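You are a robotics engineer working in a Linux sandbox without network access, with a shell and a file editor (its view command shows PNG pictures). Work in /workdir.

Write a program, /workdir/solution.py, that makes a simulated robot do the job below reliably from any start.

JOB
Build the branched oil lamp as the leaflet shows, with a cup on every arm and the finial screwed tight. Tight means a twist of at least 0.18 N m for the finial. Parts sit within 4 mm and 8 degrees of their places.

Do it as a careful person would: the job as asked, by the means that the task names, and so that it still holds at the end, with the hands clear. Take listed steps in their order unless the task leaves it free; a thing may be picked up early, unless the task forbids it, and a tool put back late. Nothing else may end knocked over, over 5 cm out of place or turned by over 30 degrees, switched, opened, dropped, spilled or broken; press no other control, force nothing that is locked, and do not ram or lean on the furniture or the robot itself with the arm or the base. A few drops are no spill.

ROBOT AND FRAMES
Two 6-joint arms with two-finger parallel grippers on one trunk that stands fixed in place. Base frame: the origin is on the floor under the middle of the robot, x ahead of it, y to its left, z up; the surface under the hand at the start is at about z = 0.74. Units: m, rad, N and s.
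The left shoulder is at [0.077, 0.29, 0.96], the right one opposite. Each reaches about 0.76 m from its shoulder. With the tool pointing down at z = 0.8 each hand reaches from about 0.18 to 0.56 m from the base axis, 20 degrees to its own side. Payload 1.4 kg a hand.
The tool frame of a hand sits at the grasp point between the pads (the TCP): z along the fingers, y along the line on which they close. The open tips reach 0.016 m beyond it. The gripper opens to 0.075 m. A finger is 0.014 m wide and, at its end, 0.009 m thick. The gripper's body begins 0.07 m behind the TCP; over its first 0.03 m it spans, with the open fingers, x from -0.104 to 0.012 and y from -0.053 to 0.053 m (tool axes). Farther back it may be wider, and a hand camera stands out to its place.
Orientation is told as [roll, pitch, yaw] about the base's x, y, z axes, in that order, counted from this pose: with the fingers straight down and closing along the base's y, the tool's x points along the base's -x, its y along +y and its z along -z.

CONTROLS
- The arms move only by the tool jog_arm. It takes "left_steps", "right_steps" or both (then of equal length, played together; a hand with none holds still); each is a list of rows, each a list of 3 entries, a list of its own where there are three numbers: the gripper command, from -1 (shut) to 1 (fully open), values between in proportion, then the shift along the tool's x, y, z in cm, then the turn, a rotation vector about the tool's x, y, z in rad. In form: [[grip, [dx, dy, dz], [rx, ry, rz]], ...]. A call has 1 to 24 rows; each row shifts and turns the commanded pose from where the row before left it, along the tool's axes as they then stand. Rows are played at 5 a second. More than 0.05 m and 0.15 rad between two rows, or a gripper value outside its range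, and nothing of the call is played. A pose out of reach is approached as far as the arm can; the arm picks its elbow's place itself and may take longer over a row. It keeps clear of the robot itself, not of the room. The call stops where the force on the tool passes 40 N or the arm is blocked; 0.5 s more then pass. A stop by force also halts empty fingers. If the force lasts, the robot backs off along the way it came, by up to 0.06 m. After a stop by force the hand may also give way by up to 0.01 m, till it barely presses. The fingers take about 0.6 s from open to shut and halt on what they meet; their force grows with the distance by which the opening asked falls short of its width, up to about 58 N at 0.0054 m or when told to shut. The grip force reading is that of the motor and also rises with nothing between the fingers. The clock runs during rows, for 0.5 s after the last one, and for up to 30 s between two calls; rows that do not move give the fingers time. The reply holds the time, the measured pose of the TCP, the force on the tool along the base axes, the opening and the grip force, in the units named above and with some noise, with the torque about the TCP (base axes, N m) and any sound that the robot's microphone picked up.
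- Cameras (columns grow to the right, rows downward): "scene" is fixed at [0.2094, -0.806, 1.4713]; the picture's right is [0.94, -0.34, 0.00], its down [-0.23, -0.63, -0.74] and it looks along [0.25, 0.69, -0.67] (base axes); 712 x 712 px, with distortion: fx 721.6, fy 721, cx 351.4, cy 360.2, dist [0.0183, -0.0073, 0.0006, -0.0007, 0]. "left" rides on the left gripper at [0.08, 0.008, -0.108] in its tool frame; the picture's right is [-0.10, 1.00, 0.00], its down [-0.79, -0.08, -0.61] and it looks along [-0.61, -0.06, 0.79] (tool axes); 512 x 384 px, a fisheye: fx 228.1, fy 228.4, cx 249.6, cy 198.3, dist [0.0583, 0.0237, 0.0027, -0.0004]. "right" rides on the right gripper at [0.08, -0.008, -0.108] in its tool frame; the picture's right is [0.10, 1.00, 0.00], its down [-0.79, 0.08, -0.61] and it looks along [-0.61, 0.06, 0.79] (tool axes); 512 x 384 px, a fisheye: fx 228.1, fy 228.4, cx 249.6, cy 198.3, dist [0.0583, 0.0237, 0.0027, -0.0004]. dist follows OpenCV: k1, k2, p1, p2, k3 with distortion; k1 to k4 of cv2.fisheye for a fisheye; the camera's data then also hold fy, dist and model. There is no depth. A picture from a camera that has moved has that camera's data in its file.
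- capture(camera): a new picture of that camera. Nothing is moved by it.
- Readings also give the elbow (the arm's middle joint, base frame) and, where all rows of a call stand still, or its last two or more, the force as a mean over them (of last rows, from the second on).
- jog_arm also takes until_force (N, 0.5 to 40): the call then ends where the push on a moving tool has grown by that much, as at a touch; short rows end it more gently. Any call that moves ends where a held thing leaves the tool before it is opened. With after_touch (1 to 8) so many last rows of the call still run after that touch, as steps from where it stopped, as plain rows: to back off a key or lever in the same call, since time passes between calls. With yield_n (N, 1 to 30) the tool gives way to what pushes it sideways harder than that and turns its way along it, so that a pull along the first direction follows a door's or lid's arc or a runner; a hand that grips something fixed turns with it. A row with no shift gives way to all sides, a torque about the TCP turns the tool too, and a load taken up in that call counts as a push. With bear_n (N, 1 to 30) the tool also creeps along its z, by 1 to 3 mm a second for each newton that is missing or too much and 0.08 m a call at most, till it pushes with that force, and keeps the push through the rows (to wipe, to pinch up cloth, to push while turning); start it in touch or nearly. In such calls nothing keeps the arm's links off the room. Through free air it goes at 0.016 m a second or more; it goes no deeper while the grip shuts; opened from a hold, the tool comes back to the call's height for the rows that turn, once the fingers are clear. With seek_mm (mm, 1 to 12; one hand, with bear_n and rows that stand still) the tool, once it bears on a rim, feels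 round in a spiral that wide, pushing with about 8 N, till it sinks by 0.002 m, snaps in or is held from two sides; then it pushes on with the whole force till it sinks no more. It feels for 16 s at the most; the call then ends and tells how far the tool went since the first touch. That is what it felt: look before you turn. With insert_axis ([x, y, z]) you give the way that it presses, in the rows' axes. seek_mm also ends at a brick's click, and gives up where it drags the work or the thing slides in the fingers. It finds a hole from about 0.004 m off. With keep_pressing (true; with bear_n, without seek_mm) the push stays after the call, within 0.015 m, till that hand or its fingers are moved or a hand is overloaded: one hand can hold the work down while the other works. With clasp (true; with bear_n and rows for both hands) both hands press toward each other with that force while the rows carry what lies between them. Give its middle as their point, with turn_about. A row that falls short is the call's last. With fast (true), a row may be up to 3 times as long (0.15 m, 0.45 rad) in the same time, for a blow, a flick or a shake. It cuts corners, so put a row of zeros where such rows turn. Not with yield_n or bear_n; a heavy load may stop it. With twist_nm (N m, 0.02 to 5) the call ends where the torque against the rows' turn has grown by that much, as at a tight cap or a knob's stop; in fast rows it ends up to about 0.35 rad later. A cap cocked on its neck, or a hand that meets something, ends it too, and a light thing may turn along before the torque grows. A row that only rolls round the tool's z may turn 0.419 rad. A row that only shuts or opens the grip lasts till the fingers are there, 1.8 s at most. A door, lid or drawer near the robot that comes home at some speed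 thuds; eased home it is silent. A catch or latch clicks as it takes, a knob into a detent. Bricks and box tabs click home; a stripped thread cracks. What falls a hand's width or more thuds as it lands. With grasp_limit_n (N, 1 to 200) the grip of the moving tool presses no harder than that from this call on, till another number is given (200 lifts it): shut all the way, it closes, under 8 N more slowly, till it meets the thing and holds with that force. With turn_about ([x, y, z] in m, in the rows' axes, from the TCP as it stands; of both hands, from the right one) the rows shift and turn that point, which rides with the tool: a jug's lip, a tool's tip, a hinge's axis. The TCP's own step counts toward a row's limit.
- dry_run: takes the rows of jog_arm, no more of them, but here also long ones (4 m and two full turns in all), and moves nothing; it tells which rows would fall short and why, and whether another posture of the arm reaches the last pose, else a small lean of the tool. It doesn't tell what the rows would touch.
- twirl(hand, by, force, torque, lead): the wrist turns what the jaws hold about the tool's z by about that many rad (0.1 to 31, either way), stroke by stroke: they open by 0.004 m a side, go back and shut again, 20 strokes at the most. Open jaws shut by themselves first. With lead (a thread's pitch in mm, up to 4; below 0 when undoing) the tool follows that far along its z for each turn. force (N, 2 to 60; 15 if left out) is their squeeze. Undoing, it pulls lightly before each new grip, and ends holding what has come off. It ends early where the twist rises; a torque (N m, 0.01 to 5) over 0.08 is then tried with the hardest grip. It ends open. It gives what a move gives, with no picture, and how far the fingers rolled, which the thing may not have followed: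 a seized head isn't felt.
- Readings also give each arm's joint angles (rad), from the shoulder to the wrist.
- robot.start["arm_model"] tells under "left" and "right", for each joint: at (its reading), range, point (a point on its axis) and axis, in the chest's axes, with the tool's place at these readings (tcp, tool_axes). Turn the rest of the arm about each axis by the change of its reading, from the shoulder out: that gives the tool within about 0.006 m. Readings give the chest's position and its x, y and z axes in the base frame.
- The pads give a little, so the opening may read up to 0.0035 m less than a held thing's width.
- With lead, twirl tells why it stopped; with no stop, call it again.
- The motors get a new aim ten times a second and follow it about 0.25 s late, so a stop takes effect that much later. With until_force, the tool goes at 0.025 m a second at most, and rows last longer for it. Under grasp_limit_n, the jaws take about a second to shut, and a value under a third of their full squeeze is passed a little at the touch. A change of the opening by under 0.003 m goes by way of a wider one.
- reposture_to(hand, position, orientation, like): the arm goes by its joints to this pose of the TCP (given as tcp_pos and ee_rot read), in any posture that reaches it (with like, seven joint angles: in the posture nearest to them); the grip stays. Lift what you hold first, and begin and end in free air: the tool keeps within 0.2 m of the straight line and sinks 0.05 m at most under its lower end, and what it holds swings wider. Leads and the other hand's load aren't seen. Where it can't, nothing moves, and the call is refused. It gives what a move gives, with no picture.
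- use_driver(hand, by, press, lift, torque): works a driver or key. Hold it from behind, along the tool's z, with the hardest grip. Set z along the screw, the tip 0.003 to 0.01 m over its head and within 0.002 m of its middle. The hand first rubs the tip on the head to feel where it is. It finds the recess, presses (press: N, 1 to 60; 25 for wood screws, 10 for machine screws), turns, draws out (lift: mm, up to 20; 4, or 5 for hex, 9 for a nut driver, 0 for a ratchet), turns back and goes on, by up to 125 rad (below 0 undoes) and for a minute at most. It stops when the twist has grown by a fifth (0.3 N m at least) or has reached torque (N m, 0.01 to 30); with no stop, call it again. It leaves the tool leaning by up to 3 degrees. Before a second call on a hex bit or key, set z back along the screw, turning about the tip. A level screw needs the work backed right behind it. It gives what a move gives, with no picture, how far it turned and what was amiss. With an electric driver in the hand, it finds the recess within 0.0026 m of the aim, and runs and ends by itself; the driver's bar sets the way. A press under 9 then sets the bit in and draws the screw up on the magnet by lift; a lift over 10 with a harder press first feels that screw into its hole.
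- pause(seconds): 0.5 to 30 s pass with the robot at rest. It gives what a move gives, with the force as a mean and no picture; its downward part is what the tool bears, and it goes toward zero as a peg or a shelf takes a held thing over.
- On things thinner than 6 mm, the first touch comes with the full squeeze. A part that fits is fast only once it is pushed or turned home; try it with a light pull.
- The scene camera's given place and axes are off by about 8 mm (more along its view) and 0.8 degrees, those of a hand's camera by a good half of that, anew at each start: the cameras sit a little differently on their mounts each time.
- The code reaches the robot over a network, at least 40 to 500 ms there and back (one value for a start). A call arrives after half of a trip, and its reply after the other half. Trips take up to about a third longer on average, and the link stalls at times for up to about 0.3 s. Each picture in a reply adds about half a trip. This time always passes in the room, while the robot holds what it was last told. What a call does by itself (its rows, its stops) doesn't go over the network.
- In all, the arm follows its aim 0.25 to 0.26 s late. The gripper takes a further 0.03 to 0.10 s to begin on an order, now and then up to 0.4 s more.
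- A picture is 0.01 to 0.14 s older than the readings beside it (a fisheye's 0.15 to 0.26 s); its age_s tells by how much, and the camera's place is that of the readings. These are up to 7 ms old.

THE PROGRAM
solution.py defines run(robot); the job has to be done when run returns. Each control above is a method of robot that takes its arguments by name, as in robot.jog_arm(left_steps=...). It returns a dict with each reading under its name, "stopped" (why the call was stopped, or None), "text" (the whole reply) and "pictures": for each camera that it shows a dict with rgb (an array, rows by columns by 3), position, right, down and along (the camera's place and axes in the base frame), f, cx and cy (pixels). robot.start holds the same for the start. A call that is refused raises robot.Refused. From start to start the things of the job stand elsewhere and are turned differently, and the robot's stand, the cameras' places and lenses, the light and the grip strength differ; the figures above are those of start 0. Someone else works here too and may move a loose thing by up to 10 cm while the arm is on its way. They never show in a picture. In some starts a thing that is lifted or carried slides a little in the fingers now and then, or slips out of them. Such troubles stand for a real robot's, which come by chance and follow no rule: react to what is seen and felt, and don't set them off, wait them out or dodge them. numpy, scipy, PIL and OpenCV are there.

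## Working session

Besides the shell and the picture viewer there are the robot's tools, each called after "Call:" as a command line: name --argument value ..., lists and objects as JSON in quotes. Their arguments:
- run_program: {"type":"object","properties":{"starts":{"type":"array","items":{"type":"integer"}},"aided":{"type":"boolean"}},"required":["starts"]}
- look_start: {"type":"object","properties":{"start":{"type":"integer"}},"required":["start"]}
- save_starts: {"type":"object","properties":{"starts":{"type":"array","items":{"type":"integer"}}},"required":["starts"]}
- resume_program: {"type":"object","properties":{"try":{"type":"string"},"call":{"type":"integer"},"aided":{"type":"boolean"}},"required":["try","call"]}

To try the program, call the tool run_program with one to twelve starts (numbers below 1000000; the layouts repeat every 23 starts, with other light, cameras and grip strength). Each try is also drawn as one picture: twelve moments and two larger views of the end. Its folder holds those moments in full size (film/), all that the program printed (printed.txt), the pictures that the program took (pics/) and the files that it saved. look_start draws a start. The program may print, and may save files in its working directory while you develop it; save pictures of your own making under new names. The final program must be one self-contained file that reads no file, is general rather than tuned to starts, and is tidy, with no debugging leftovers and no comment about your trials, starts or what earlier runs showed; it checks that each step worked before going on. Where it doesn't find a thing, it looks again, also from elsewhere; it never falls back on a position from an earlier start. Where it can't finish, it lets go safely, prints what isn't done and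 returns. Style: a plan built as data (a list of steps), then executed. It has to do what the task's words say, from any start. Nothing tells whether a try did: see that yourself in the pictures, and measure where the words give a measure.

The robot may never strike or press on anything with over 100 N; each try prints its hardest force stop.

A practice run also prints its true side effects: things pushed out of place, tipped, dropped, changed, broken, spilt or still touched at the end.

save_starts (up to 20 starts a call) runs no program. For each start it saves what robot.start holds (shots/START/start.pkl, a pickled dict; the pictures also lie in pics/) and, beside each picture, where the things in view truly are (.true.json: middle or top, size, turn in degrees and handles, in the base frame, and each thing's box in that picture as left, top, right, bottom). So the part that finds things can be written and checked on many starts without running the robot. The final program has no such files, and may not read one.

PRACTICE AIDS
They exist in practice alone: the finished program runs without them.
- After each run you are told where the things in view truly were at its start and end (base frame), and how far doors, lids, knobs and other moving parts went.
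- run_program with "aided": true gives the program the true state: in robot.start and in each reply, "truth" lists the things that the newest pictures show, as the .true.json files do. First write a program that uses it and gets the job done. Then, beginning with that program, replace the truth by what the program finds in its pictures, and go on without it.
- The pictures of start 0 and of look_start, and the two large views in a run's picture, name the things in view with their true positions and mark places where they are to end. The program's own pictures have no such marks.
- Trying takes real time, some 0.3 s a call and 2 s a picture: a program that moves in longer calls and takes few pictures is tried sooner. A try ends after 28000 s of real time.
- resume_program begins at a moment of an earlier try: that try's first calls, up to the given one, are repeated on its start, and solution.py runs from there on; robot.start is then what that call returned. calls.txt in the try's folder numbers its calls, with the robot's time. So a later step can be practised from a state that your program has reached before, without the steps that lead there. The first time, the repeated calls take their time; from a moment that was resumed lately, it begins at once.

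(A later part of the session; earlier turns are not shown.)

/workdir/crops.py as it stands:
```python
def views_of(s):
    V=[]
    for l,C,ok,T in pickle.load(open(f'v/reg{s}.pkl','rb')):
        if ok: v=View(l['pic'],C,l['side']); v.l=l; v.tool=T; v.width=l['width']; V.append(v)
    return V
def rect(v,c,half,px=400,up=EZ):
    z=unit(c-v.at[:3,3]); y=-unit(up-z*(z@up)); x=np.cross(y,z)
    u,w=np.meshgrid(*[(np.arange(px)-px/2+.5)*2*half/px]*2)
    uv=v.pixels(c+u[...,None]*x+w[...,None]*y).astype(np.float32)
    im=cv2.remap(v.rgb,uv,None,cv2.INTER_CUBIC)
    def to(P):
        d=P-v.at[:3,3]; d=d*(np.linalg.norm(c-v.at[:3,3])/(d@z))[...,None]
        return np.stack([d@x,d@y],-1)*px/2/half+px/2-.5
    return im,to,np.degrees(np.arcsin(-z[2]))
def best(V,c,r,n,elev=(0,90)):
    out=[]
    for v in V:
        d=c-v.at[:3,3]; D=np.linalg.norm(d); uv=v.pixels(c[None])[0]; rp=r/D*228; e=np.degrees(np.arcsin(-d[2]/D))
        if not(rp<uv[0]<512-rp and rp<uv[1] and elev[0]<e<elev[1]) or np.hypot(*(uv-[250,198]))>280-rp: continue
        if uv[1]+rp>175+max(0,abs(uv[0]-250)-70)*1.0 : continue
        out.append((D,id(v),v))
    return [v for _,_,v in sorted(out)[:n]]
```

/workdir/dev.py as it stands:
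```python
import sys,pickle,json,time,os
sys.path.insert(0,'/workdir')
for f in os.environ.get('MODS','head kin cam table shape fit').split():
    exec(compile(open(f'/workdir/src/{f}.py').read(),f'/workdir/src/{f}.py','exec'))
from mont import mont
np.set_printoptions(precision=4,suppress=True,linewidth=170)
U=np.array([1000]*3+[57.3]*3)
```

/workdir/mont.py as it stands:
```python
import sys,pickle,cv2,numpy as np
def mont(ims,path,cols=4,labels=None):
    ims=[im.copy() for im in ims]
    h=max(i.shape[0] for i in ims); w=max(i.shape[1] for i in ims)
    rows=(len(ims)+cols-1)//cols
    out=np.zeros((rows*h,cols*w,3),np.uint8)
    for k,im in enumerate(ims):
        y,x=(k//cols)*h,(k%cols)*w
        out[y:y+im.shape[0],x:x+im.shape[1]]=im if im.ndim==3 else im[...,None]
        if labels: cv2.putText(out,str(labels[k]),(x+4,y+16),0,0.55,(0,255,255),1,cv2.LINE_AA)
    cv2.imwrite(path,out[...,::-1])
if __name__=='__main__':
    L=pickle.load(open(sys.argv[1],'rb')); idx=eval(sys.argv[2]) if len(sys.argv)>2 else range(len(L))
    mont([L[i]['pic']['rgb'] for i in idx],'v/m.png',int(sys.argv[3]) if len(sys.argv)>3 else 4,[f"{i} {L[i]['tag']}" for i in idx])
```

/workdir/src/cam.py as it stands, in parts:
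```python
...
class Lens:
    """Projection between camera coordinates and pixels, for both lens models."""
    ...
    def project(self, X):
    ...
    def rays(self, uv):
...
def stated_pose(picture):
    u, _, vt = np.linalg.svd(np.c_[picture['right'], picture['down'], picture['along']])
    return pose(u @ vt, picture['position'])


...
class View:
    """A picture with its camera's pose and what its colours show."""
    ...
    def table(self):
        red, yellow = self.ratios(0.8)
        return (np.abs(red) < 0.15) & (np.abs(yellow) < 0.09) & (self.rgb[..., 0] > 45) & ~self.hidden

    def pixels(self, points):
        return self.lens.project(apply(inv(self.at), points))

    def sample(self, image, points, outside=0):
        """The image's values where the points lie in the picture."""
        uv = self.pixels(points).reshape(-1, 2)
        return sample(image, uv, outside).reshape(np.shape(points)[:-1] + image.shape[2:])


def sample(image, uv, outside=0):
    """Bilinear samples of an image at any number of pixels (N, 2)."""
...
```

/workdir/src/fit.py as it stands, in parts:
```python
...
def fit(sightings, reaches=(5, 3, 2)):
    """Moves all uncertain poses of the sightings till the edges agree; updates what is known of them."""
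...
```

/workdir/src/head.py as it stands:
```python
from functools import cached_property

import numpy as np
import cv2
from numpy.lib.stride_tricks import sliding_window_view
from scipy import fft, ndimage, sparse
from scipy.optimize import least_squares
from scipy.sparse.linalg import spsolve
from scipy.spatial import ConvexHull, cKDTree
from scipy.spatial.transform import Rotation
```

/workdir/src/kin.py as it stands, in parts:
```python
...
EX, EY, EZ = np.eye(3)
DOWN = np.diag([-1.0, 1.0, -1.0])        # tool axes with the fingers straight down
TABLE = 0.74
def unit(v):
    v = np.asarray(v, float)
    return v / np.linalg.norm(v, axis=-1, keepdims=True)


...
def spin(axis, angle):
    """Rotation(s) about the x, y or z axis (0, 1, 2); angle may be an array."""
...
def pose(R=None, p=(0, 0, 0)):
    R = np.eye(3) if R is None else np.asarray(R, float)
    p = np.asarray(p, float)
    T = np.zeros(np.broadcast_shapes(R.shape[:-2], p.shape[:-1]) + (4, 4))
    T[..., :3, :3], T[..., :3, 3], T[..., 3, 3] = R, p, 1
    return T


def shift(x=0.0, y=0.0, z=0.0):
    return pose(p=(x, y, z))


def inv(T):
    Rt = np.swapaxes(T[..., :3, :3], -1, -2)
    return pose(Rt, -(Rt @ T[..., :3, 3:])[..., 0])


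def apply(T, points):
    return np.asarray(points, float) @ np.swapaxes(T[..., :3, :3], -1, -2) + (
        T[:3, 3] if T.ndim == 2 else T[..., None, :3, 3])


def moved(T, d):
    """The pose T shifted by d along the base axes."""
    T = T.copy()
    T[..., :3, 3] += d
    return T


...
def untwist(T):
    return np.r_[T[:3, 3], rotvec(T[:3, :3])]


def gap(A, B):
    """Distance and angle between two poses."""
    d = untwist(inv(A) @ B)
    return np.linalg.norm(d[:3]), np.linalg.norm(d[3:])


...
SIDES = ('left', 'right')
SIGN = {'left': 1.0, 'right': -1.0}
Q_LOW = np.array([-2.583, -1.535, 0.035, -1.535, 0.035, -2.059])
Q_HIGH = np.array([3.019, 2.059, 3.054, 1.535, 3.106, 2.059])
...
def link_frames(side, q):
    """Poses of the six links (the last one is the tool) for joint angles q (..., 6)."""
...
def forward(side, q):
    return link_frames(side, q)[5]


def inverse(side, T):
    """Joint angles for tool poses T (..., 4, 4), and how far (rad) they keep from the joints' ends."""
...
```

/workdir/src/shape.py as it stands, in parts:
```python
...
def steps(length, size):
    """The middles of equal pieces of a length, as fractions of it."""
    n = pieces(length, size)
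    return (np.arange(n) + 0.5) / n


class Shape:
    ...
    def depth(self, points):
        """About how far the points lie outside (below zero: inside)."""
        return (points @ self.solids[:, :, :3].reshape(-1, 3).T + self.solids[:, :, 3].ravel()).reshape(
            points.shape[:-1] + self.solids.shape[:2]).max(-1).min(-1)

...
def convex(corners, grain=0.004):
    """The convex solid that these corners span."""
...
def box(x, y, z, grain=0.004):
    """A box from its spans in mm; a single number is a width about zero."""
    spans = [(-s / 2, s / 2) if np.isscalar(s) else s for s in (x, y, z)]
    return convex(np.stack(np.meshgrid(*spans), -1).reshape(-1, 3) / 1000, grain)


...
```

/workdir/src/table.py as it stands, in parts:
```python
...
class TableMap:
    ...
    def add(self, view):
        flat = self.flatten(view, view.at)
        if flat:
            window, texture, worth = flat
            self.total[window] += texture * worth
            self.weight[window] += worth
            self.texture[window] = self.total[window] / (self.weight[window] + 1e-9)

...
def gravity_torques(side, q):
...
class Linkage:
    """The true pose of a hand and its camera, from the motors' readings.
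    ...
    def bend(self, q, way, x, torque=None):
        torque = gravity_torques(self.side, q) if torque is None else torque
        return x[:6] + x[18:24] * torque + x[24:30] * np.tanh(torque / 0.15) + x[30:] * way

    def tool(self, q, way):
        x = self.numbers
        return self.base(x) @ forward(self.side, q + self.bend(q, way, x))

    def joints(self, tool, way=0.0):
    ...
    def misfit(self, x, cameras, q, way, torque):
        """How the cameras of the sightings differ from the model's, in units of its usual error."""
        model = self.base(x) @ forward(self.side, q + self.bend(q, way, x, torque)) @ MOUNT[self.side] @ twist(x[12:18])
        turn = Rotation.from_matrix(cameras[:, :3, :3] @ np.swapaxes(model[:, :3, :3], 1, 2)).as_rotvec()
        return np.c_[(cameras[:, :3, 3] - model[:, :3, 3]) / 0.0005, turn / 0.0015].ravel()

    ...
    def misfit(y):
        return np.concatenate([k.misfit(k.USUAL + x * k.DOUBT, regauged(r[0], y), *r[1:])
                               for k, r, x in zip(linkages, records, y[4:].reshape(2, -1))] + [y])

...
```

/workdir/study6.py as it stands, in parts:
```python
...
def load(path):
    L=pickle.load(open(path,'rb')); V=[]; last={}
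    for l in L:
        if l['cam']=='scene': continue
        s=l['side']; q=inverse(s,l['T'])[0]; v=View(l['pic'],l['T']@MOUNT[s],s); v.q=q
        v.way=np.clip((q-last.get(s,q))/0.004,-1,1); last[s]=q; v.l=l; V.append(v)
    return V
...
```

View /workdir/v/m.png

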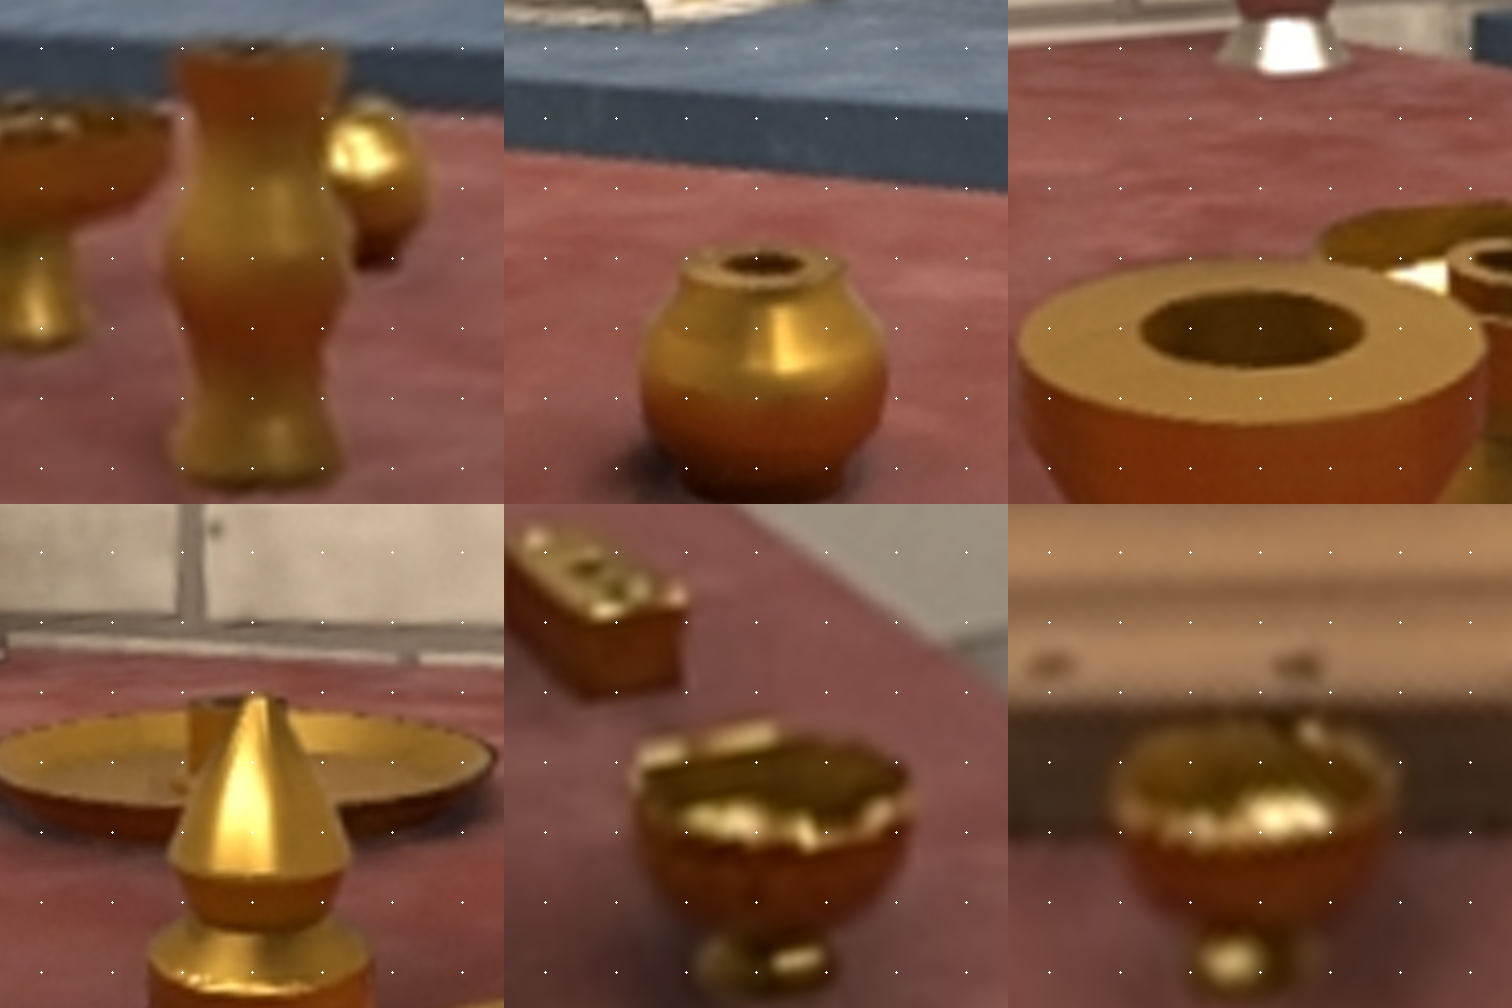

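```bash
cd /workdir; export OMP_NUM_THREADS=1; cat > s8.py <<'E'
exec(open('/workdir/dev.py').read()); exec(open('crops.py').read())
L=pickle.load(open('v/reg0b.pkl','rb'))
ims=[]
for l,C,ok,T in L:
    if l['tag'] in('grip 0.5','grip -0.5') and l['side']=='left':
        print(l['tag'],l['width'],untwist(inv(MOUNT['left'])@inv(T)@C)*U)
        im=l['pic']['rgb'][130:384,90:420].astype(np.float32); im=(255*(im/255)**0.55).astype(np.uint8)
        ims.append(cv2.resize(im,None,fx=2.3,fy=2.3,interpolation=cv2.INTER_CUBIC))
L=pickle.load(open('runs/005_start0/log.pkl','rb'))
for l in L:
    if l['cam']=='scene' and l['tag'] in('gripa','gripb','gripc','gripd'):
        v=View(l['pic'],stated_pose(l['pic'])); c=v.pixels(apply(l['T'],[[-0.02,0,-0.08]]))[0].astype(int)
        im=np.pad(l['pic']['rgb'],((300,300),(300,300),(0,0)))[c[1]+300-190:c[1]+300+190,c[0]+300-245:c[0]+300+245].astype(np.float32); im=(255*(im/255)**0.6).astype(np.uint8)
        if l['tag']!='gripa' and l['tag']!='gripc':continue
        ims.append(cv2.resize(im,None,fx=1.53,fy=1.53,interpolation=cv2.INTER_CUBIC))
mont(ims,'v/m.png',2)
E
python3 s8.py
```

```text
grip 0.5 0.0561 [ 0.4183 -5.2249 -0.8295  0.0261 -0.1444  0.0434]
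grip -0.5 0.0192 [ 0.4183 -5.2249 -0.8295  0.0261 -0.1444  0.0434]
```

View /workdir/v/m.png

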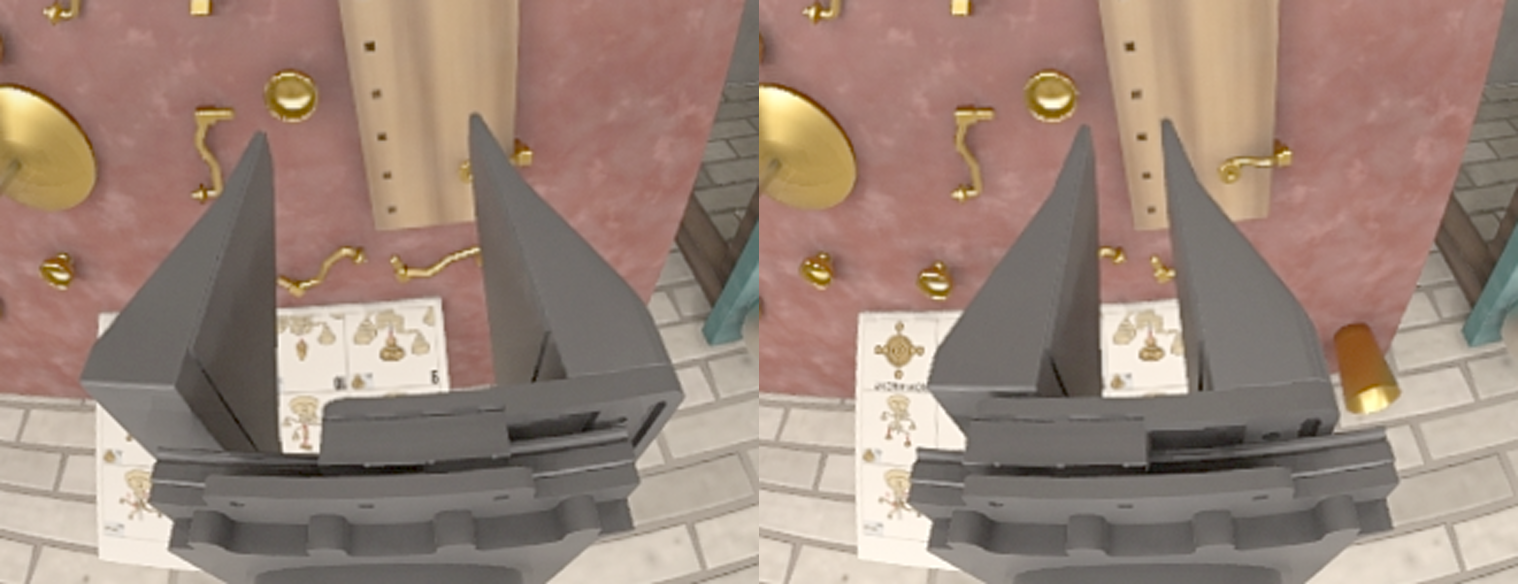

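```bash
cd /workdir; export OMP_NUM_THREADS=1; cat > s8.py <<'E'
exec(open('/workdir/dev.py').read()); exec(open('crops.py').read())
L=pickle.load(open('v/reg0b.pkl','rb'))
l,C,ok,T=[e for e in L if e[0]['tag']=='grip 0.5'][0]
M=inv(T)@C; lens=Lens(l['pic'])
def tri(a,b,s):
    A=np.zeros((3,3));r=np.zeros(3)
    for uv,w in((a,0.0561),(b,0.0192)):
        uv=(np.array(uv)+.5)/2.3-.5+(90,130); d=M[:3,:3]@lens.rays(uv); o=M[:3,3]-(0,s*w/2,0)
        P=np.eye(3)-np.outer(d,d); A+=P; r+=P@o
    return np.linalg.solve(A,r)*1000
print('Ltip',tri((262,131),(327,125),-1),'Rtip',tri((474,114),(407,118),1))
print('L outer',tri((84,383),(177,392),-1),'L inner',tri((178,387),(280,393),-1),'L pad',tri((189,350),(288,355),-1))
print('R outer',tri((672,360),(566,375),1))
L=pickle.load(open('runs/005_start0/log.pkl','rb'))
print([l['tag'] for l in L if l['cam']=='scene'])
for s in (5,16): print([l['tag'] for l in pickle.load(open(f'runs/005_start{s}/log.pkl','rb')) if l['cam']=='scene'])
E
python3 s8.py; cat runs/005_start0/printed.txt | head
```

```text
Ltip [ 5.3451 -0.9599 14.1696] Rtip [ 5.0109  1.8404 14.6658]
L outer [  9.1896 -21.0604 -65.7614] L inner [  5.8888  -4.2345 -63.8846] L pad [  7.0198  -3.2961 -57.033 ]
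R outer [  8.5929  22.8607 -66.1067]
['scene', 'gripe']
['scene']
['scene']
UNREACHABLE [0.2  0.55 1.05] (array([-1.05856278,  0.26806205,  1.23797778,  1.63555282,  1.57079633,
       -0.01136523]), np.float64(-0.10055281941794125))
UNREACHABLE [ 0.2  -0.55  1.05] (array([-1.05856278,  0.26806205,  1.23797778,  1.63555282,  1.57079633,
       -0.01136523]), np.float64(-0.10055281941794125))
UNREACHABLE [0.2  0.55 1.05] (array([-1.05856278,  0.26806205,  1.23797778,  1.63555282,  1.57079633,
       -0.01136523]), np.float64(-0.10055281941794125))
UNREACHABLE [ 0.2  -0.55  1.05] (array([-1.05856278,  0.26806205,  1.23797778,  1.63555282,  1.57079633,
       -0.01136523]), np.float64(-0.10055281941794125))
UNREACHABLE [ 0.36 -0.42  1.1 ] (array([-0.37673848,  0.66877704,  0.38548204,  2.08733357,  1.57079633,
       -0.02767263]), np.float64(-0.552333574224795))
```

```bash
cd /workdir; export OMP_NUM_THREADS=1; cat > s9.py <<'E'
exec(open('/workdir/dev.py').read())
for s in (0,5,16):
  L=pickle.load(open(f'runs/005_start{s}/log.pkl','rb'))
  for side in SIDES:
    l=[e for e in L if e['side']==side and e['cam']!='scene']
    q=np.array([inverse(side,e['T'])[0] for e in l]); c=np.array([inverse(side,e['cmd'])[0] for e in l]); d=np.degrees(c-q)
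    way=np.sign(np.diff(c,axis=0,prepend=c[:1])); big=np.abs(np.diff(c,axis=0,prepend=c[:1]))>0.05; tau=gravity_torques(side,q)
    out=[]
    for j in range(6):
        m=big[:,j]; A=np.c_[np.ones(len(q)),way[:,j],tau[:,j]][m]; x=np.linalg.lstsq(A,d[m,j],rcond=None)[0]
        out.append('J%d c%.2f f%.2f g%.3f r%.2f'%(j+1,*x,np.std(A@x-d[m,j])))
    print(s,side[0],' | '.join(out))
print(L[3]['r']['text'][:1500])
for e in l[8:13]: print(e['tag'],np.degrees(inverse(side,e['cmd'])[0]),np.degrees(inverse(side,e['T'])[0]-inverse(side,e['cmd'])[0]),e['F'])
E
python3 s9.py
```

```text
0 l J1 c3.85 f0.19 g0.000 r5.83 | J2 c19.38 f2.77 g-2.683 r6.73 | J3 c27.68 f-1.08 g-4.447 r9.10 | J4 c-0.90 f0.11 g3.696 r5.57 | J5 c2.49 f0.48 g3.090 r4.83 | J6 c1.74 f0.17 g0.000 r4.75
0 r J1 c-0.08 f0.11 g0.000 r0.10 | J2 c-0.40 f0.31 g0.044 r0.22 | J3 c1.31 f0.33 g-0.277 r0.34 | J4 c0.02 f0.37 g0.247 r0.25 | J5 c-0.04 f0.29 g-0.136 r0.15 | J6 c-0.16 f0.24 g0.000 r0.16
5 l J1 c9.10 f-0.69 g0.000 r4.29 | J2 c49.14 f7.17 g-5.295 r9.64 | J3 c46.28 f0.44 g-10.361 r17.40 | J4 c1.89 f7.90 g20.430 r11.29 | J5 c7.00 f1.51 g22.919 r8.38 | J6 c10.38 f2.45 g0.000 r9.56
5 r J1 c-2.79 f5.94 g0.000 r15.06 | J2 c59.65 f9.21 g-6.784 r13.00 | J3 c-42.76 f19.01 g4.622 r36.38 | J4 c-11.27 f8.04 g33.857 r24.10 | J5 c4.42 f10.33 g90.737 r16.89 | J6 c-26.28 f10.63 g0.000 r46.36
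16 l J1 c-0.09 f0.10 g0.000 r0.18 | J2 c-0.09 f0.32 g0.012 r0.21 | J3 c0.37 f0.13 g-0.101 r0.40 | J4 c0.01 f0.20 g0.083 r0.31 | J5 c-0.04 f0.30 g0.172 r0.17 | J6 c-0.02 f0.24 g0.000 r0.21
16 r J1 c0.00 f0.15 g0.000 r0.14 | J2 c0.37 f0.38 g-0.046 r0.28 | J3 c-0.27 f0.32 g0.020 r0.56 | J4 c-0.12 f0.48 g0.248 r0.31 | J5 c-0.07 f0.25 g0.238 r0.13 | J6 c-0.09 f0.13 g0.000 r0.22
t: 11.8
left_tcp_pos: [0.4642, 0.4094, 0.8958]
left_ee_rot: [-0.594, 0.082, 1.981]
left_contact_force: [2.1, 0.0, -0.5]
left_mean force: [4.26, 1.42, -1.0]
left_torque: [0.03, 0.06, -0.02]
left_width: 0.0749
left_finger_force: 0.1
left_joint angles: [-0.393, 0.166, 0.0, 2.185, 0.195, 1.513, 1.632]
left_elbow: [0.1183, 0.3245, 1.2213]
right_tcp_pos: [0.2321, -0.4984, 0.9619]
right_ee_rot: [-0.014, 0.007, 0.004]
right_contact_force: [0.7, -0.4, 0.1]
right_mean force: [-0.05, -0.38, -0.12]
right_torque: [0.0, -0.01, -0.02]
right_width: 0.0751
right_finger_force: 0.1
right_joint angles: [-0.735, 0.079, 0.0, 1.817, 1.241, 1.587, -0.738]
right_elbow: [0.0902, -0.3274, 1.2257]
left joints allow a turn about the tool's z of: [3.84, -0.349]
chest position: [-0.0001, -0.0, 0.96]
chest axes: [[1.0, 0.0, 0.0], [0.0, 1.0, 0.0], [0.0, 0.0, 1.0]]
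rand [ 38.9368  16.2252  85.772   45.3684  65.2637 -76.3162] [-0.1267 -0.3162  0.279   0.1891  0.2074  0.3188] [-2.9 -0.7 -0.9]
small [ 39.0359  15.5891  86.9101  44.828   65.3172 -75.0785] [-0.1785  0.134  -0.0774  0.0304  0.2495 -0.0553] [8.2 5.2 4.4]
small [ 38.9263  16.2262  85.7787  45.3647  65.258  -76.3259] [-0.0421 -0.3896  0.4916 -0.4179  0.1435  0.2272] [-1.4 -0.5 -0.9]
small [ 38.8936  16.4025  85.7338  45.5412  66.3543 -76.4772] [ 0.1145 -0.3413  0.2614 -0.2464 -0.1418  0.2423] [-5.6 -6.2 -3.6]
rand [ 28.6967  29.4088  61.9063  67.091   65.4022 -69.0173] [ 0.3356 -0.2728  0.0983 -0.4147  0.017  -0.1519] [5.8 1.3 1.4]
```

```bash
cd /workdir; export OMP_NUM_THREADS=1; cat > s9.py <<'E'
exec(open('/workdir/dev.py').read())
for s in (0,5):
  L=pickle.load(open(f'runs/005_start{s}/log.pkl','rb'))
  for side in SIDES:
    l=[e for e in L if e['side']==side and e['cam']!='scene']; prev=np.eye(4)
    for i,e in enumerate(l):
        D=e['T']@inv(e['cmd']); g=gap(D@e['cmd'],prev@e['cmd']); prev=D
        if g[0]>0.016:
            print(s,side,i,g,'\n prev',np.degrees(l[i-1]['q']).round(),'\n cmd',np.degrees(inverse(side,e['cmd'])[0]).round(),'\n got',np.degrees(e['q']).round(),e['r']['stopped'],[t for t in e['r']['text'].split('\n') if not t.startswith(('left_','right_','chest','t:'))])
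for s in (0,5,16):
  L=pickle.load(open(f'runs/005_start{s}/log.pkl','rb'))
  import re,collections
  print(collections.Counter(re.sub(r'[-\d.]+','#',t) for e in L for t in e['r']['text'].split('\n') if not t.startswith(('left_','right_','chest','t:'))))
E
python3 s9.py | cut -c1-400 | head -60; grep -v UNREACH runs/005_start5/printed.txt | grep -v '^  '| head
```

```text
0 left 1 (np.float64(0.01640957351130203), np.float64(0.047387486968680045)) 
 prev [41. 18. 86. 47. 82.  9.] 
 cmd [ 29.  25. 106.  77. 131. 103.] 
 got [ 29.  25. 106.  77. 131. 103.] None ["left joints allow a turn about the tool's z of: [4.014, -0.175]"]
0 left 38 (np.float64(0.1083517240924482), np.float64(0.23001053609525693)) 
 prev [ 26.   3. 107.  28.  76. -11.] 
 cmd [ 58.  42.  60.  62. 110.  17.] 
 got [42. 22. 83. 46. 94.  3.] None ['left hand out of reach, approached as far as the arm can: row 3 (row 3: the arm would meet the other arm; short by 0.017 m and 0.052 rad)', "left joints allow a turn about the tool's z of: [0.0, -2.094]"]
5 left 3 (np.float64(0.027530630853477886), np.float64(0.07724212820954954)) 
 prev [-17.  -5. 117.  51.  92. -45.] 
 cmd [ 44.  13.  94.  24.  86. -32.] 
 got [ 41.  12.  94.  27.  87. -33.] None ["left joints allow a turn about the tool's z of: [0.0, 0.0]"]
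5 left 4 (np.float64(0.09731133743428955), np.float64(0.37626121680674296)) 
 prev [ 41.  12.  94.  27.  87. -33.] 
 cmd [ 51.  42.  56.  53.  90. -17.] 
 got [ 41.  12.  94.  27.  87. -33.] None ['left hand out of reach, approached as far as the arm can: row 1 (row 1: the arm would meet the other arm; short by 0.033 m and 0.122 rad)', "left joints allow a turn about the tool's z of: [0.0, 0.0]"]
5 left 5 (np.float64(0.02808046807895212), np.float64(0.06623695094707616)) 
 prev [ 41.  12.  94.  27.  87. -33.] 
 cmd [  6.  15. 104.  57.  82.  42.] 
 got [-9. 20. 99. 44. 68. 23.] None ["left joints allow a turn about the tool's z of: [2.618, -1.571]"]
5 left 24 (np.float64(0.017144931845665994), np.float64(0.13602034109085895)) 
 prev [  2.   9.  95.  49.  94. -59.] 
 cmd [-17.  45.  58.  77.  93.   4.] 
 got [-20.  64.  21.  80.  80. -13.] None ['left hand out of reach, approached as far as the arm can: row 10 (row 10: joint 4 at its end (1 is at the shoulder); short by 0.02 m and 0.122 rad)', "left joints allow a turn about the tool's z of: [0.0, -2.269]"]
5 left 56 (np.float64(0.2139037002394774), np.float64(1.4516489395348893)) 
 prev [ 50.  19. 122. -16.  78. -14.] 
 cmd [ 60.  34.  74.  72. 137. -54.] 
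 got [ 51.  18. 118.  -8.  87. -21.] None ['left hand out of reach, approached as far as the arm can: row 3 (row 3: the arm would meet the other arm; short by 0.007 m and 0.052 rad)', "left joints allow a turn about the tool's z of: [0.0, -2.443]"]
5 right 0 (np.float64(0.041250859102660645), np.float64(1.5288553289879114)) 
 prev [24. -5. 92. 20. 75. 22.] 
 cmd [ 44.   6. 114.  60. 112. -49.] 
 got [30. 15. 92. 72. 99. 24.] None ['right hand out of reach, approached as far as the arm can: row 2 (row 2: the arm would meet the other arm; short by 0.007 m and 0.105 rad)', "right joints allow a turn about the tool's z of: [1.396, 0.0]"]
5 right 1 (np.float64(0.12254930222996985), np.float64(0.4615920145785413)) 
 prev [30. 15. 92. 72. 99. 24.] 
 cmd [-17.  30.  92.  39.  85. -48.] 
 got [  5. -27. 156.  38.  89.  38.] None ["right hand out of reach, approached as far as the arm can: row 7 (row 7: the arm would meet the robot's body; short by 0.01 m and 0.035 rad)", "right joints allow a turn about the tool's z of: [0.0, 0.0]"]
5 right 2 (np.float64(0.1700774972632951), np.float64(0.8297682801771608)) 
 prev [  5. -27. 156.  38.  89.  38.] 
 cmd [ 30.   4. 128.  13. 107.  82.] 
 got [ 25.  10. 109.  63. 107. 109.] None ['right hand out of reach, approached as far as the arm can: row 9 (row 9: joint 6 at its end (1 is at the shoulder); short by 0.009 m and 0.052 rad)', "right joints allow a turn about the tool's z of: [0.0, -2.443]"]
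5 right 3 (np.float64(0.08827448536370025), np.float64(0.4832343500187698)) 
 prev [ 25.  10. 109.  63. 107. 109.] 
 cmd [  3.  37.  76.  76. 117. -77.] 
 got [ -3.  28.  95.  87. 100. -40.] None ['right hand out of reach, approached as far as the arm can: row 20 (row 20: joint 4 at its end (1 is at the shoulder); short by 0.012 m and 0.14 rad)', "right joints allow a turn about the tool's z of: [0.698, -0.698]"]
5 right 4 (np.float64(0.03571231495005057), np.float64(0.6064481632494295)) 
 prev [ -3.  28.  95.  87. 100. -40.] 
 cmd [-18.  34.  88.  62.  52. 104.] 
 got [-21.   2. 131.  41.  63. 117.] None ['right hand out of reach, approached as far as the arm can: row 1 (row 1: joint 6 at its end (1 is at the shoulder); short by 0.008 m and 0.122 rad)', "right joints allow a turn about the tool's z of: [0.0, -4.363]"]
5 right 5 (np.float64(0.03890197821885674), np.float64(0.8415465060122558)) 
 prev [-21.   2. 131.  41.  63. 117.] 
 cmd [ 30.  -2. 115.  51. 116. -16.] 
 got [ 34.   3. 123.  58. 110.  50.] None ["right joints allow a turn about the tool's z of: [1.222, 0.0]"]
5 right 6 (np.float64(0.15492080177996942), np.float64(1.919379634426397)) 
 prev [ 34.   3. 123.  58. 110.  50.] 
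 cmd [-35.  17.  98.  66.  85.  97.] 
 got [ 11. -18. 150.  47.  94.  92.] None ["right joints allow a turn about the tool's z of: [0.349, -2.443]"]
5 right 7 (np.float64(0.35443118735171103), np.float64(0.9788917802708766)) 
 prev [ 11. -18. 150.  47.  94.  92.] 
 cmd [ 30.  12. 114.  38. 101. 108.] 
 got [ 11. -18. 150.  47.  94.  92.] None ["right hand out of reach, approached as far as the arm can: row 1 (row 1: the arm would meet the robot's body; short by 0.04 m and 0.122 rad)", "right joints allow a turn about the tool's z of: [0.349, -2.443]"]
```

```bash
cd /workdir; export OMP_NUM_THREADS=1
cat > src/body.py <<'E'


# ---------------------------------------------------------------- the robot's own bulk

def finger(sign):
    """One finger, from the pad's plane outward: its slim end and its broad root."""
    levels = ((16, -7, 7, 9), (0, -10, 8, 9), (-24, -32, 9, 15), (-52, -92, 10, 23), (-70, -92, 10, 24))
    rings = np.array([[(x, sign * y, z) for x in (back, front) for y in (0, thick)] for z, back, front, thick in levels])
    return [convex(rings[span].reshape(-1, 3) / 1000, 0.008) for span in (np.s_[:3], np.s_[2:])]


FINGERS = {sign: finger(sign) for sign in (-1, 1)}
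PALM = [box((-104, 12), 106, (-100, -70), 0.012), box((-78, -10), 68, (-200, -100), 0.012)]
CAMERA = [box((-10, 88), 8, (-122, -114), 0.012), box((62, 98), 28, (-127, -92), 0.012)]
LIMBS = [(1, box(76, 76, (0, 264), 0.02)), (2, box((-45, 90), 90, (-45, 90), 0.02)),
         (2, box((90, 245), 60, (30, 90), 0.02)), (3, box((-35, 95), 76, (-110, 35), 0.012))]
TRUNK = np.vstack([box((60, 130), 860, (760, 900), 0.02).skin, box((-20, 60), 140, (900, 1400), 0.02).skin])


def gripper(side, tool, width):
    """The solids of a gripper and their poses; tool may be a stack of poses."""
    camera = tool @ shift(y=0.008 * SIGN[side])
    return ([(shape, tool @ shift(y=sign * width / 2)) for sign in (-1, 1) for shape in FINGERS[sign]]
            + [(shape, tool) for shape in PALM] + [(shape, camera) for shape in CAMERA])


def whole_arm(side, frames, width):
    return gripper(side, frames[5], width) + [(shape, frames[k]) for k, shape in LIMBS]


def skin_of(solids):
    return np.vstack([apply(at, shape.skin) for shape, at in solids] + [np.zeros((0, 3))])


class Obstacles:
    """What an arm has to keep clear of: the table, and clouds of points that each ask for an extra margin."""
    AMPLE = 0.03

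    def __init__(self, *clouds):
        self.clouds = [(cKDTree(points), extra) for points, extra in clouds if len(points)]

    def room(self, solids, load=None, enough=AMPLE, table=True):
        """The clearance, up to what is enough, for each of a stack of poses of some solids and a load."""
        room = np.full(len(solids[0][1]), enough)
        for shape, poses in solids + ([load] if load else []):
            middles = poses[:, :3, :3] @ shape.middle + poses[:, :3, 3]
            if table and middles[:, 2].min() - shape.radius < TABLE + enough:
                room = np.minimum(room, (poses[:, 2, :3] @ shape.skin.T).min(1) + poses[:, 2, 3] - TABLE)
            for tree, extra in self.clouds:
                reach = shape.radius + enough + extra
                for k in np.nonzero((tree.query(middles, distance_upper_bound=reach)[0] < reach) & (room > -0.004))[0]:
                    if len(shape.solids) == 1:
                        near = tree.data[tree.query_ball_point(middles[k], reach)]
                        free = shape.depth((near - poses[k, :3, 3]) @ poses[k, :3, :3]).min()
                    else:
                        free = tree.query(apply(poses[k], shape.skin[::2]), distance_upper_bound=enough + extra + 0.002)[0].min() - 0.002
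                    room[k] = min(room[k], free - extra)
        return room
E
cat > src/hand.py <<'E'


# ---------------------------------------------------------------- moving a hand

class Trouble(Exception):
    """A step did not work out."""


class Hand:
    """One arm with its gripper and camera: its readings, its command, and its ways of moving."""
    OPEN = 0.075
    LEVER = np.array([0.4, 0.45, 0.35, 0.28, 0.2, 0.12])      # how far the hand moves for a turn of each joint
    FRICTION = np.radians([0.12, 0.32, 0.3, 0.35, 0.28, 0.2])

    def __init__(self, robot, side):
        self.robot, self.side, self.linkage = robot, side, Linkage(side)
        self.q, self.way, self.offset = None, np.zeros(6), np.eye(4)
        self.opening, self.load, self.other = self.OPEN, None, None
        self.note(robot.start)
        self.command = self.reading

    def note(self, reply):
        turn = Rotation.from_euler('xyz', reply[self.side + '_ee_rot']).as_matrix()
        self.reading = pose(turn @ DOWN, reply[self.side + '_tcp_pos'])
        q = inverse(self.side, self.reading)[0]
        if self.q is not None:
            self.way = np.clip(self.way + (q - self.q) / 0.002, -1, 1)
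        self.q, self.width = q, reply[self.side + '_width']
        self.force = np.array(reply.get(self.side + '_mean force', reply[self.side + '_contact_force']), float)

    def call(self, control, **arguments):
        reply = getattr(self.robot, control)(**arguments)
        self.note(reply)
        self.other.note(reply)
        return reply

    @property
    def tool(self):
        """Where the tool truly is."""
        return self.offset @ self.linkage.tool(self.q, self.way)

    def joints(self, tool):
        return self.linkage.joints(inv(self.offset) @ tool, self.way)

    def solids(self, q=None, width=None):
        frames = [self.offset @ f for f in self.linkage.frames(self.q if q is None else q, self.way)]
        return whole_arm(self.side, frames, self.width if width is None else width)

    def room(self, obstacles, q, width=None, enough=Obstacles.AMPLE):
        solids = self.solids(q, width)
        load = self.load and (self.load.shape, solids[4][1] @ self.linkage.mount @ self.load.at)
        return obstacles.room(solids, load, enough)

    def play(self, aims, rest=0, **options):
        """Plays commanded poses as rows; tells why they were cut short, if they were."""
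        aims = list(aims) + [aims[-1] if len(aims) else self.command] * rest
        grip = float(np.clip(2 * self.opening / self.OPEN - 1, -1, 1))
        for first in range(0, len(aims), 24):
            batch = [self.command] + aims[first:first + 24]
            moves = [untwist(inv(a) @ b) for a, b in zip(batch, batch[1:])]
            rows = [[grip, (100 * m[:3]).tolist(), m[3:].tolist()] for m in moves]
            self.reply = self.call('jog_arm', **{self.side + '_steps': rows}, **options)
            stop = self.reply['stopped'] or ('out of reach' in self.reply['text'] and 'out of reach')
            self.command = self.reading if stop else batch[-1]
            if stop:
                return stop
        return None

    def aims(self, corners, pace=0.04):
        """Commanded poses along straight lines between joint angles, in steps that a row allows."""
        aims, last = [], self.command
        for a, b in zip([inverse(self.side, self.command)[0]] + list(corners), corners):
            n = 1
            while True:
                leg = forward(self.side, a + np.linspace(0, 1, n + 1)[1:, None] * (b - a))
                worst = max(max(d / pace, t / 0.14) for d, t in map(gap, [last] + list(leg), leg))
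                if worst <= 1:
                    break
                n = max(n + 1, int(n * worst))
            aims, last = aims + list(leg), leg[-1]
        return aims

    def route(self, goal, obstacles, margin=0.012):
        """Joint angles, one after the other, that lead freely to the goal; None if there are none."""
        rng = np.random.default_rng(len(self.linkage.sightings))
        ends = np.array([self.q, goal])
        tools, slack = forward(self.side, ends), np.minimum(self.room(obstacles, ends) - 0.002, margin)
        away = [moved(T, d) for T in tools for d in (0.05 * EZ, 0.12 * EZ, 0.2 * EZ, -0.07 * T[:3, 2])]
        lifted, reach = inverse(self.side, np.array(away))
        drawn = ends[rng.integers(0, 2, 90)] + rng.normal(0, 0.3, (90, 6)) * (1, 0.6, 0.6, 1, 1, 1) - (0, 0.2, 0.2, 0, 0, 0)
        nodes = np.clip(np.vstack([lifted[reach > -0.4], drawn]), Q_LOW + 0.15, Q_HIGH - 0.15)
        nodes[:, 2] = np.maximum(nodes[:, 2], 0.6)
        nodes = np.vstack([ends, nodes])
        cost = np.linalg.norm((nodes[:, None] - nodes) * self.LEVER, axis=-1) + 0.03
        checked = set()
        for attempt in range(150):
            if attempt == 1:
                cramped = 2 + np.nonzero(self.room(obstacles, nodes[2:], enough=margin) < margin)[0]
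                cost[cramped], cost[:, cramped] = 0, 0
            before, path = dijkstra(cost, indices=0, return_predecessors=True)[1], [1]
            while path[0] > 0:
                path.insert(0, before[path[0]])
            if path[0] < 0:
                return None
            for a, b in zip(path, path[1:]):
                if (a, b) not in checked:
                    s = steps(cost[a, b], 0.012)
                    q = nodes[a] + s[:, None] * (nodes[b] - nodes[a])
                    need = (slack + 0.2 * np.linalg.norm((q[:, None] - ends) * self.LEVER, axis=-1) - 0.003).min(1)
                    if (self.room(obstacles, q, enough=margin) < np.minimum(need, margin)).any():
                        cost[a, b] = cost[b, a] = 0
                        break
                    checked.add((a, b))
            else:
                return nodes[path[1:]]
        return None

    def travel(self, goal, obstacles):
        """Goes through free air to these joint angles; tells whether it got there."""
        for _ in range(3):
            route = self.route(goal, obstacles)
            if route is None:
                return False
            aims = self.aims([q for q in route for _ in range(2)])
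            stop = self.play(aims, rest=1)
            self.offset = np.eye(4)
            if not stop:
                lag = self.q + self.FRICTION * self.way - goal
                self.command = forward(self.side, goal + lag * np.clip(np.abs(lag) / 0.02, 0.2, 1))
                return True
        return False
E
python3 - <<'E'
s=open('/workdir/src/table.py').read()
s=s.replace('''    def tool(self, q, way):
        x = self.numbers
        return self.base(x) @ forward(self.side, q + self.bend(q, way, x))
''','''    def frames(self, q, way):
        base = self.base(self.numbers)
        return [base @ f for f in link_frames(self.side, q + self.bend(q, way, self.numbers))]

    def tool(self, q, way):
        return self.frames(q, way)[5]
''')
open('/workdir/src/table.py','w').write(s)
s=open('/workdir/src/head.py').read()
s=s.replace("from scipy.sparse.linalg","from scipy.sparse.csgraph import dijkstra\nfrom scipy.sparse.linalg")
open('/workdir/src/head.py','w').write(s)
s=open('/workdir/dev.py').read()
open('/workdir/dev.py','w').write(s.replace("shape fit","shape fit body hand"))
E
cat > s8.py <<'E'
exec(open('/workdir/dev.py').read()); exec(open('crops.py').read())
def draw(v,solids,k=1,im=None,col=(0,255,0)):
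    if im is None: im=cv2.resize((255*(v.rgb/255)**0.6).astype(np.uint8),None,fx=k,fy=k,interpolation=cv2.INTER_CUBIC)
    for sh,at in solids:
        e=sh.edges; eye=(inv(at)@v.at)[:3,3]; f=np.einsum('nki,ni->nk',e[:,2:],eye-e[:,0]); m=f.max(1)>0
        for p in v.pixels(apply(at,e[m,0])): cv2.circle(im,tuple(((p+.5)*k-.5).round().astype(int).tolist()),0,col,-1)
    return im
if __name__=='__main__':
  ims=[]
  L=pickle.load(open('runs/005_start0/log.pkl','rb'))
  for l in L:
    if l['cam']=='scene':
        v=View(l['pic'],stated_pose(l['pic'])); S=[]
        for s in SIDES: S+=whole_arm(s,link_frames(s,np.delete(l['r'][s+'_joint angles'],2)),0.075)
        ims.append(draw(v,S))
  mont(ims,'v/m.png',2)
E
python3 s8.py
```

```text
(no output)
```

View /workdir/v/m.png

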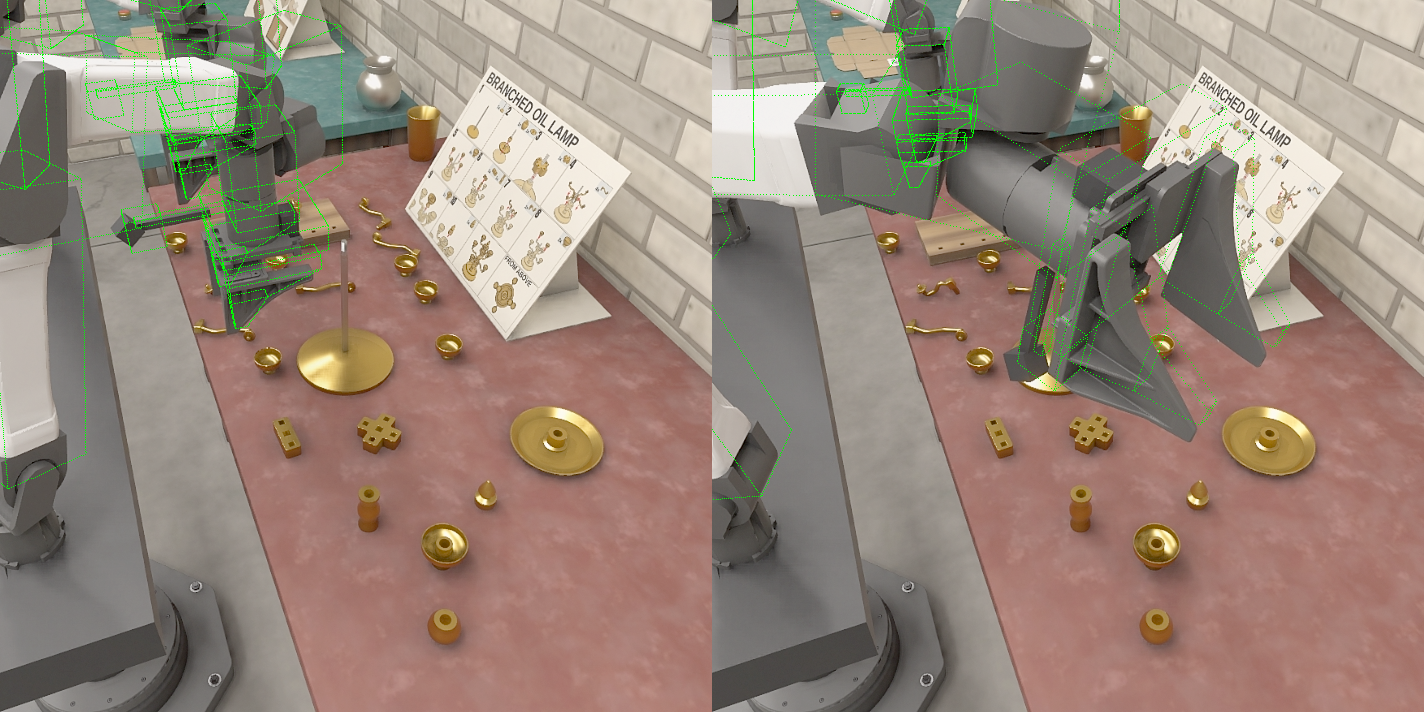

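```bash
cd /workdir; export OMP_NUM_THREADS=1; cat > s10.py <<'E'
exec(open('/workdir/dev.py').read())
pic=pickle.load(open('shots/0/start.pkl','rb'))['pictures']['left']; lens=Lens(pic); side='left'
hid=np.zeros((384,512),np.uint8)
for sh,at in gripper(side,np.eye(4),0.075)[:6]:
    cv2.fillConvexPoly(hid,cv2.convexHull(lens.project(apply(inv(MOUNT[side])@at,sh.skin)).astype(np.int32)),1)
ok=((pic['rgb'].max(-1)>8)&(hid==0)).astype(np.float32)
rng=np.random.default_rng(1); N=60000
P=np.c_[rng.uniform(.22,.56,N),rng.uniform(-.05,.68,N),rng.uniform(.99,1.1,N),rng.uniform(-25,55,N),rng.uniform(-150,150,N),rng.uniform(-45,45,N)]
P[:,:3]=P[:,:3].round(2); P[:,3:]=(P[:,3:]/5).round()*5
T=pose(spin(2,np.radians(P[:,4]))@spin(1,-np.radians(P[:,3]))@spin(0,np.radians(P[:,5]))@DOWN,P[:,:3])
q,room=inverse(side,T); m=room>0.16; q=np.radians(np.degrees(q[m]).round()); T=forward(side,q)
S=whole_arm(side,link_frames(side,q),0.075); good=np.ones(len(q),bool)
for k,(sh,at) in enumerate(S):
    X=apply(at,sh.skin[::3])
    if k<8 or k==11: good&=(X[...,2].min(1)>0.985)&(X[...,0].max(1)<0.6)&(X[...,1].min(1)>-0.1)&(X[...,0].min(1)>0.15)
q,T=q[good],T[good]; print(len(q)); q,T=q[:2500],T[:2500]
G=np.stack(np.meshgrid(np.arange(.2,.8,.03),np.arange(-.78,.781,.03),[.745]),-1).reshape(-1,3); mir=cKDTree(G).query(G*(1,-1,1))[1]
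C=T@MOUNT[side]; W=[];D=[];A=[]
for c in C:
    X=apply(inv(c),G); d=np.linalg.norm(X,axis=1); vis=sample(ok,lens.project(X))>0.9; e=(c[2,3]-.745)/d
    W.append(vis*np.clip(0.42/d,0,1)**4*(e>0.45)); D.append(unit(c[:3,3]-G)); A.append((vis*e/d**2).sum()*0.0009)
W,D,A=np.array(W),np.array(D),np.array(A); m=A>np.percentile(A,45); q,W,D,A=q[m],W[m],D[m],A[m]; print(A.min(),A.max())
K=Linkage(side); tq=gravity_torques(side,q); cams=forward(side,q)@MOUNT[side]; way=rng.choice([-1,1],q.shape)
f0=K.misfit(K.USUAL,cams,q,way,tq); J=np.stack([(K.misfit(K.USUAL+0.01*K.DOUBT*e,cams,q,way,tq)-f0)*100 for e in np.eye(36)],-1).reshape(len(q),6,36)
g=np.zeros((len(q),6,1)); g[:,:3,0]=(cams[:,:3,3]-(.45,0,TABLE))*0.03/0.0005; J=np.concatenate([J,g],-1)
I=J.transpose(0,2,1)@J; E=W[...,None,None]*(np.eye(3)-D[...,:,None]*D[...,None,:])
F=np.diag([1,-1,1.]); E=(E+F@E[:,mir]@F).astype(np.float32); half=G[:,1]>=-0.001; E=E[:,half]; wt=np.where(G[half,0]>0.73,0.5,1)*np.where(G[half,1]>0.72,.4,1)
def val(H,Es): return 0.5*np.linalg.slogdet(H)[1]-1.5*np.log(np.linalg.inv(H)[...,-1,-1])-14*(np.log(np.trace(np.linalg.inv(Es+0.05*np.eye(3,dtype=np.float32)),axis1=-1,axis2=-2))*wt).mean(-1)
ch=[]
for it in range(30):
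    if len(ch)==10: ch.pop(0)
    H=np.eye(37)+I[ch].sum(0); v=val(H+I,E[ch].sum(0)+E); ch.append(int(v.argmax()))
H=np.eye(37)+I[ch].sum(0); print('scale sd %',np.sqrt(np.linalg.inv(H)[-1,-1])*3/1.41, 'sd',np.sqrt(np.diag(np.linalg.inv(H)))[:18]*K.DOUBT[:18]*np.r_[[57.3]*6,U,U])
import itertools
Q=q[ch]; order=[int(Q[:,0].argmax())]
while len(order)<10: order.append(min((k for k in range(10) if k not in order),key=lambda k:np.linalg.norm((Q[k]-Q[order[-1]])*Hand.LEVER)))
print(np.degrees(Q[order]).round().astype(int).tolist()); print(forward(side,Q[order])[:,:3,3])
cov=(W[ch].sum(0)+W[ch].sum(0)[mir]).reshape(53,-1); print((cov[26::2,::2]).round(1))
E
time python3 s10.py
```

```text
7792
0.7455607325008338 1.5827857121144449
scale sd % 0.08198927719191068 sd [0.2587 0.1166 0.3406 0.2866 0.0373 0.5347 0.5611 0.4532 1.6942 0.0329 0.0535 0.2575 1.168  0.4693 0.4482 0.029  0.3275 0.4222]
[[59, 1, 104, 73, 115, -83], [47, 15, 93, 30, 103, -106], [-1, 34, 53, 73, 69, -74], [-36, 37, 46, 78, 74, -91], [-60, 18, 72, 68, 68, -91], [-40, 23, 78, 34, 90, 97], [-31, 34, 59, 72, 71, 95], [25, 37, 48, 72, 125, 94], [2, -19, 115, 63, 75, 43], [-29, -21, 115, 65, 78, -79]]
[[ 0.2977  0.1178  1.0122]
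 [ 0.4588 -0.0124  1.0361]
 [ 0.5416  0.2883  1.0178]
 [ 0.463   0.5884  1.0279]
 [ 0.2981  0.6694  1.0445]
 [ 0.5085  0.6193  1.049 ]
 [ 0.5166  0.4629  1.0174]
 [ 0.5496  0.1373  1.0365]
 [ 0.2926  0.2198  1.0203]
 [ 0.2786  0.4299  1.0169]]
[[2.9 3.2 4.7 6.3 5.6 5.4 4.8 4.  3.2 2.4 1.8]
 [3.5 3.8 4.2 5.2 4.7 5.1 4.8 3.9 3.2 2.4 1.2]
 [3.  4.3 4.8 6.5 6.3 5.2 4.6 3.9 3.2 3.  1.8]
 [2.7 5.  5.8 6.2 7.6 6.8 5.4 4.8 3.8 2.6 1.9]
 [3.7 4.7 5.4 6.8 6.6 6.6 5.9 5.  3.7 2.4 1.7]
 [3.9 4.2 6.4 6.7 6.5 5.9 4.3 4.1 3.6 2.9 1.6]
 [4.  4.3 5.5 5.6 4.4 4.1 3.4 3.  2.5 2.  2.3]
 [4.2 4.9 5.3 5.3 4.3 3.3 2.9 2.9 2.4 1.9 1.5]
 [3.4 4.8 5.1 4.1 4.2 4.4 4.  2.9 2.4 1.9 1.4]
 [2.6 3.8 5.  4.8 4.8 4.4 4.1 3.6 2.2 1.7 1.3]
 [2.3 3.5 3.7 4.4 4.6 4.2 3.9 3.4 2.7 1.6 1. ]
 [1.9 2.  2.3 3.  3.7 3.9 3.6 3.2 1.9 1.9 1.4]
 [0.4 0.2 1.8 1.9 2.2 1.9 3.1 2.2 1.7 1.6 1.2]
 [0.  0.1 0.1 1.1 0.9 1.7 1.4 1.1 1.5 1.4 1.1]]
real	0m24.040s
user	0m16.337s
sys	0m7.677s
```

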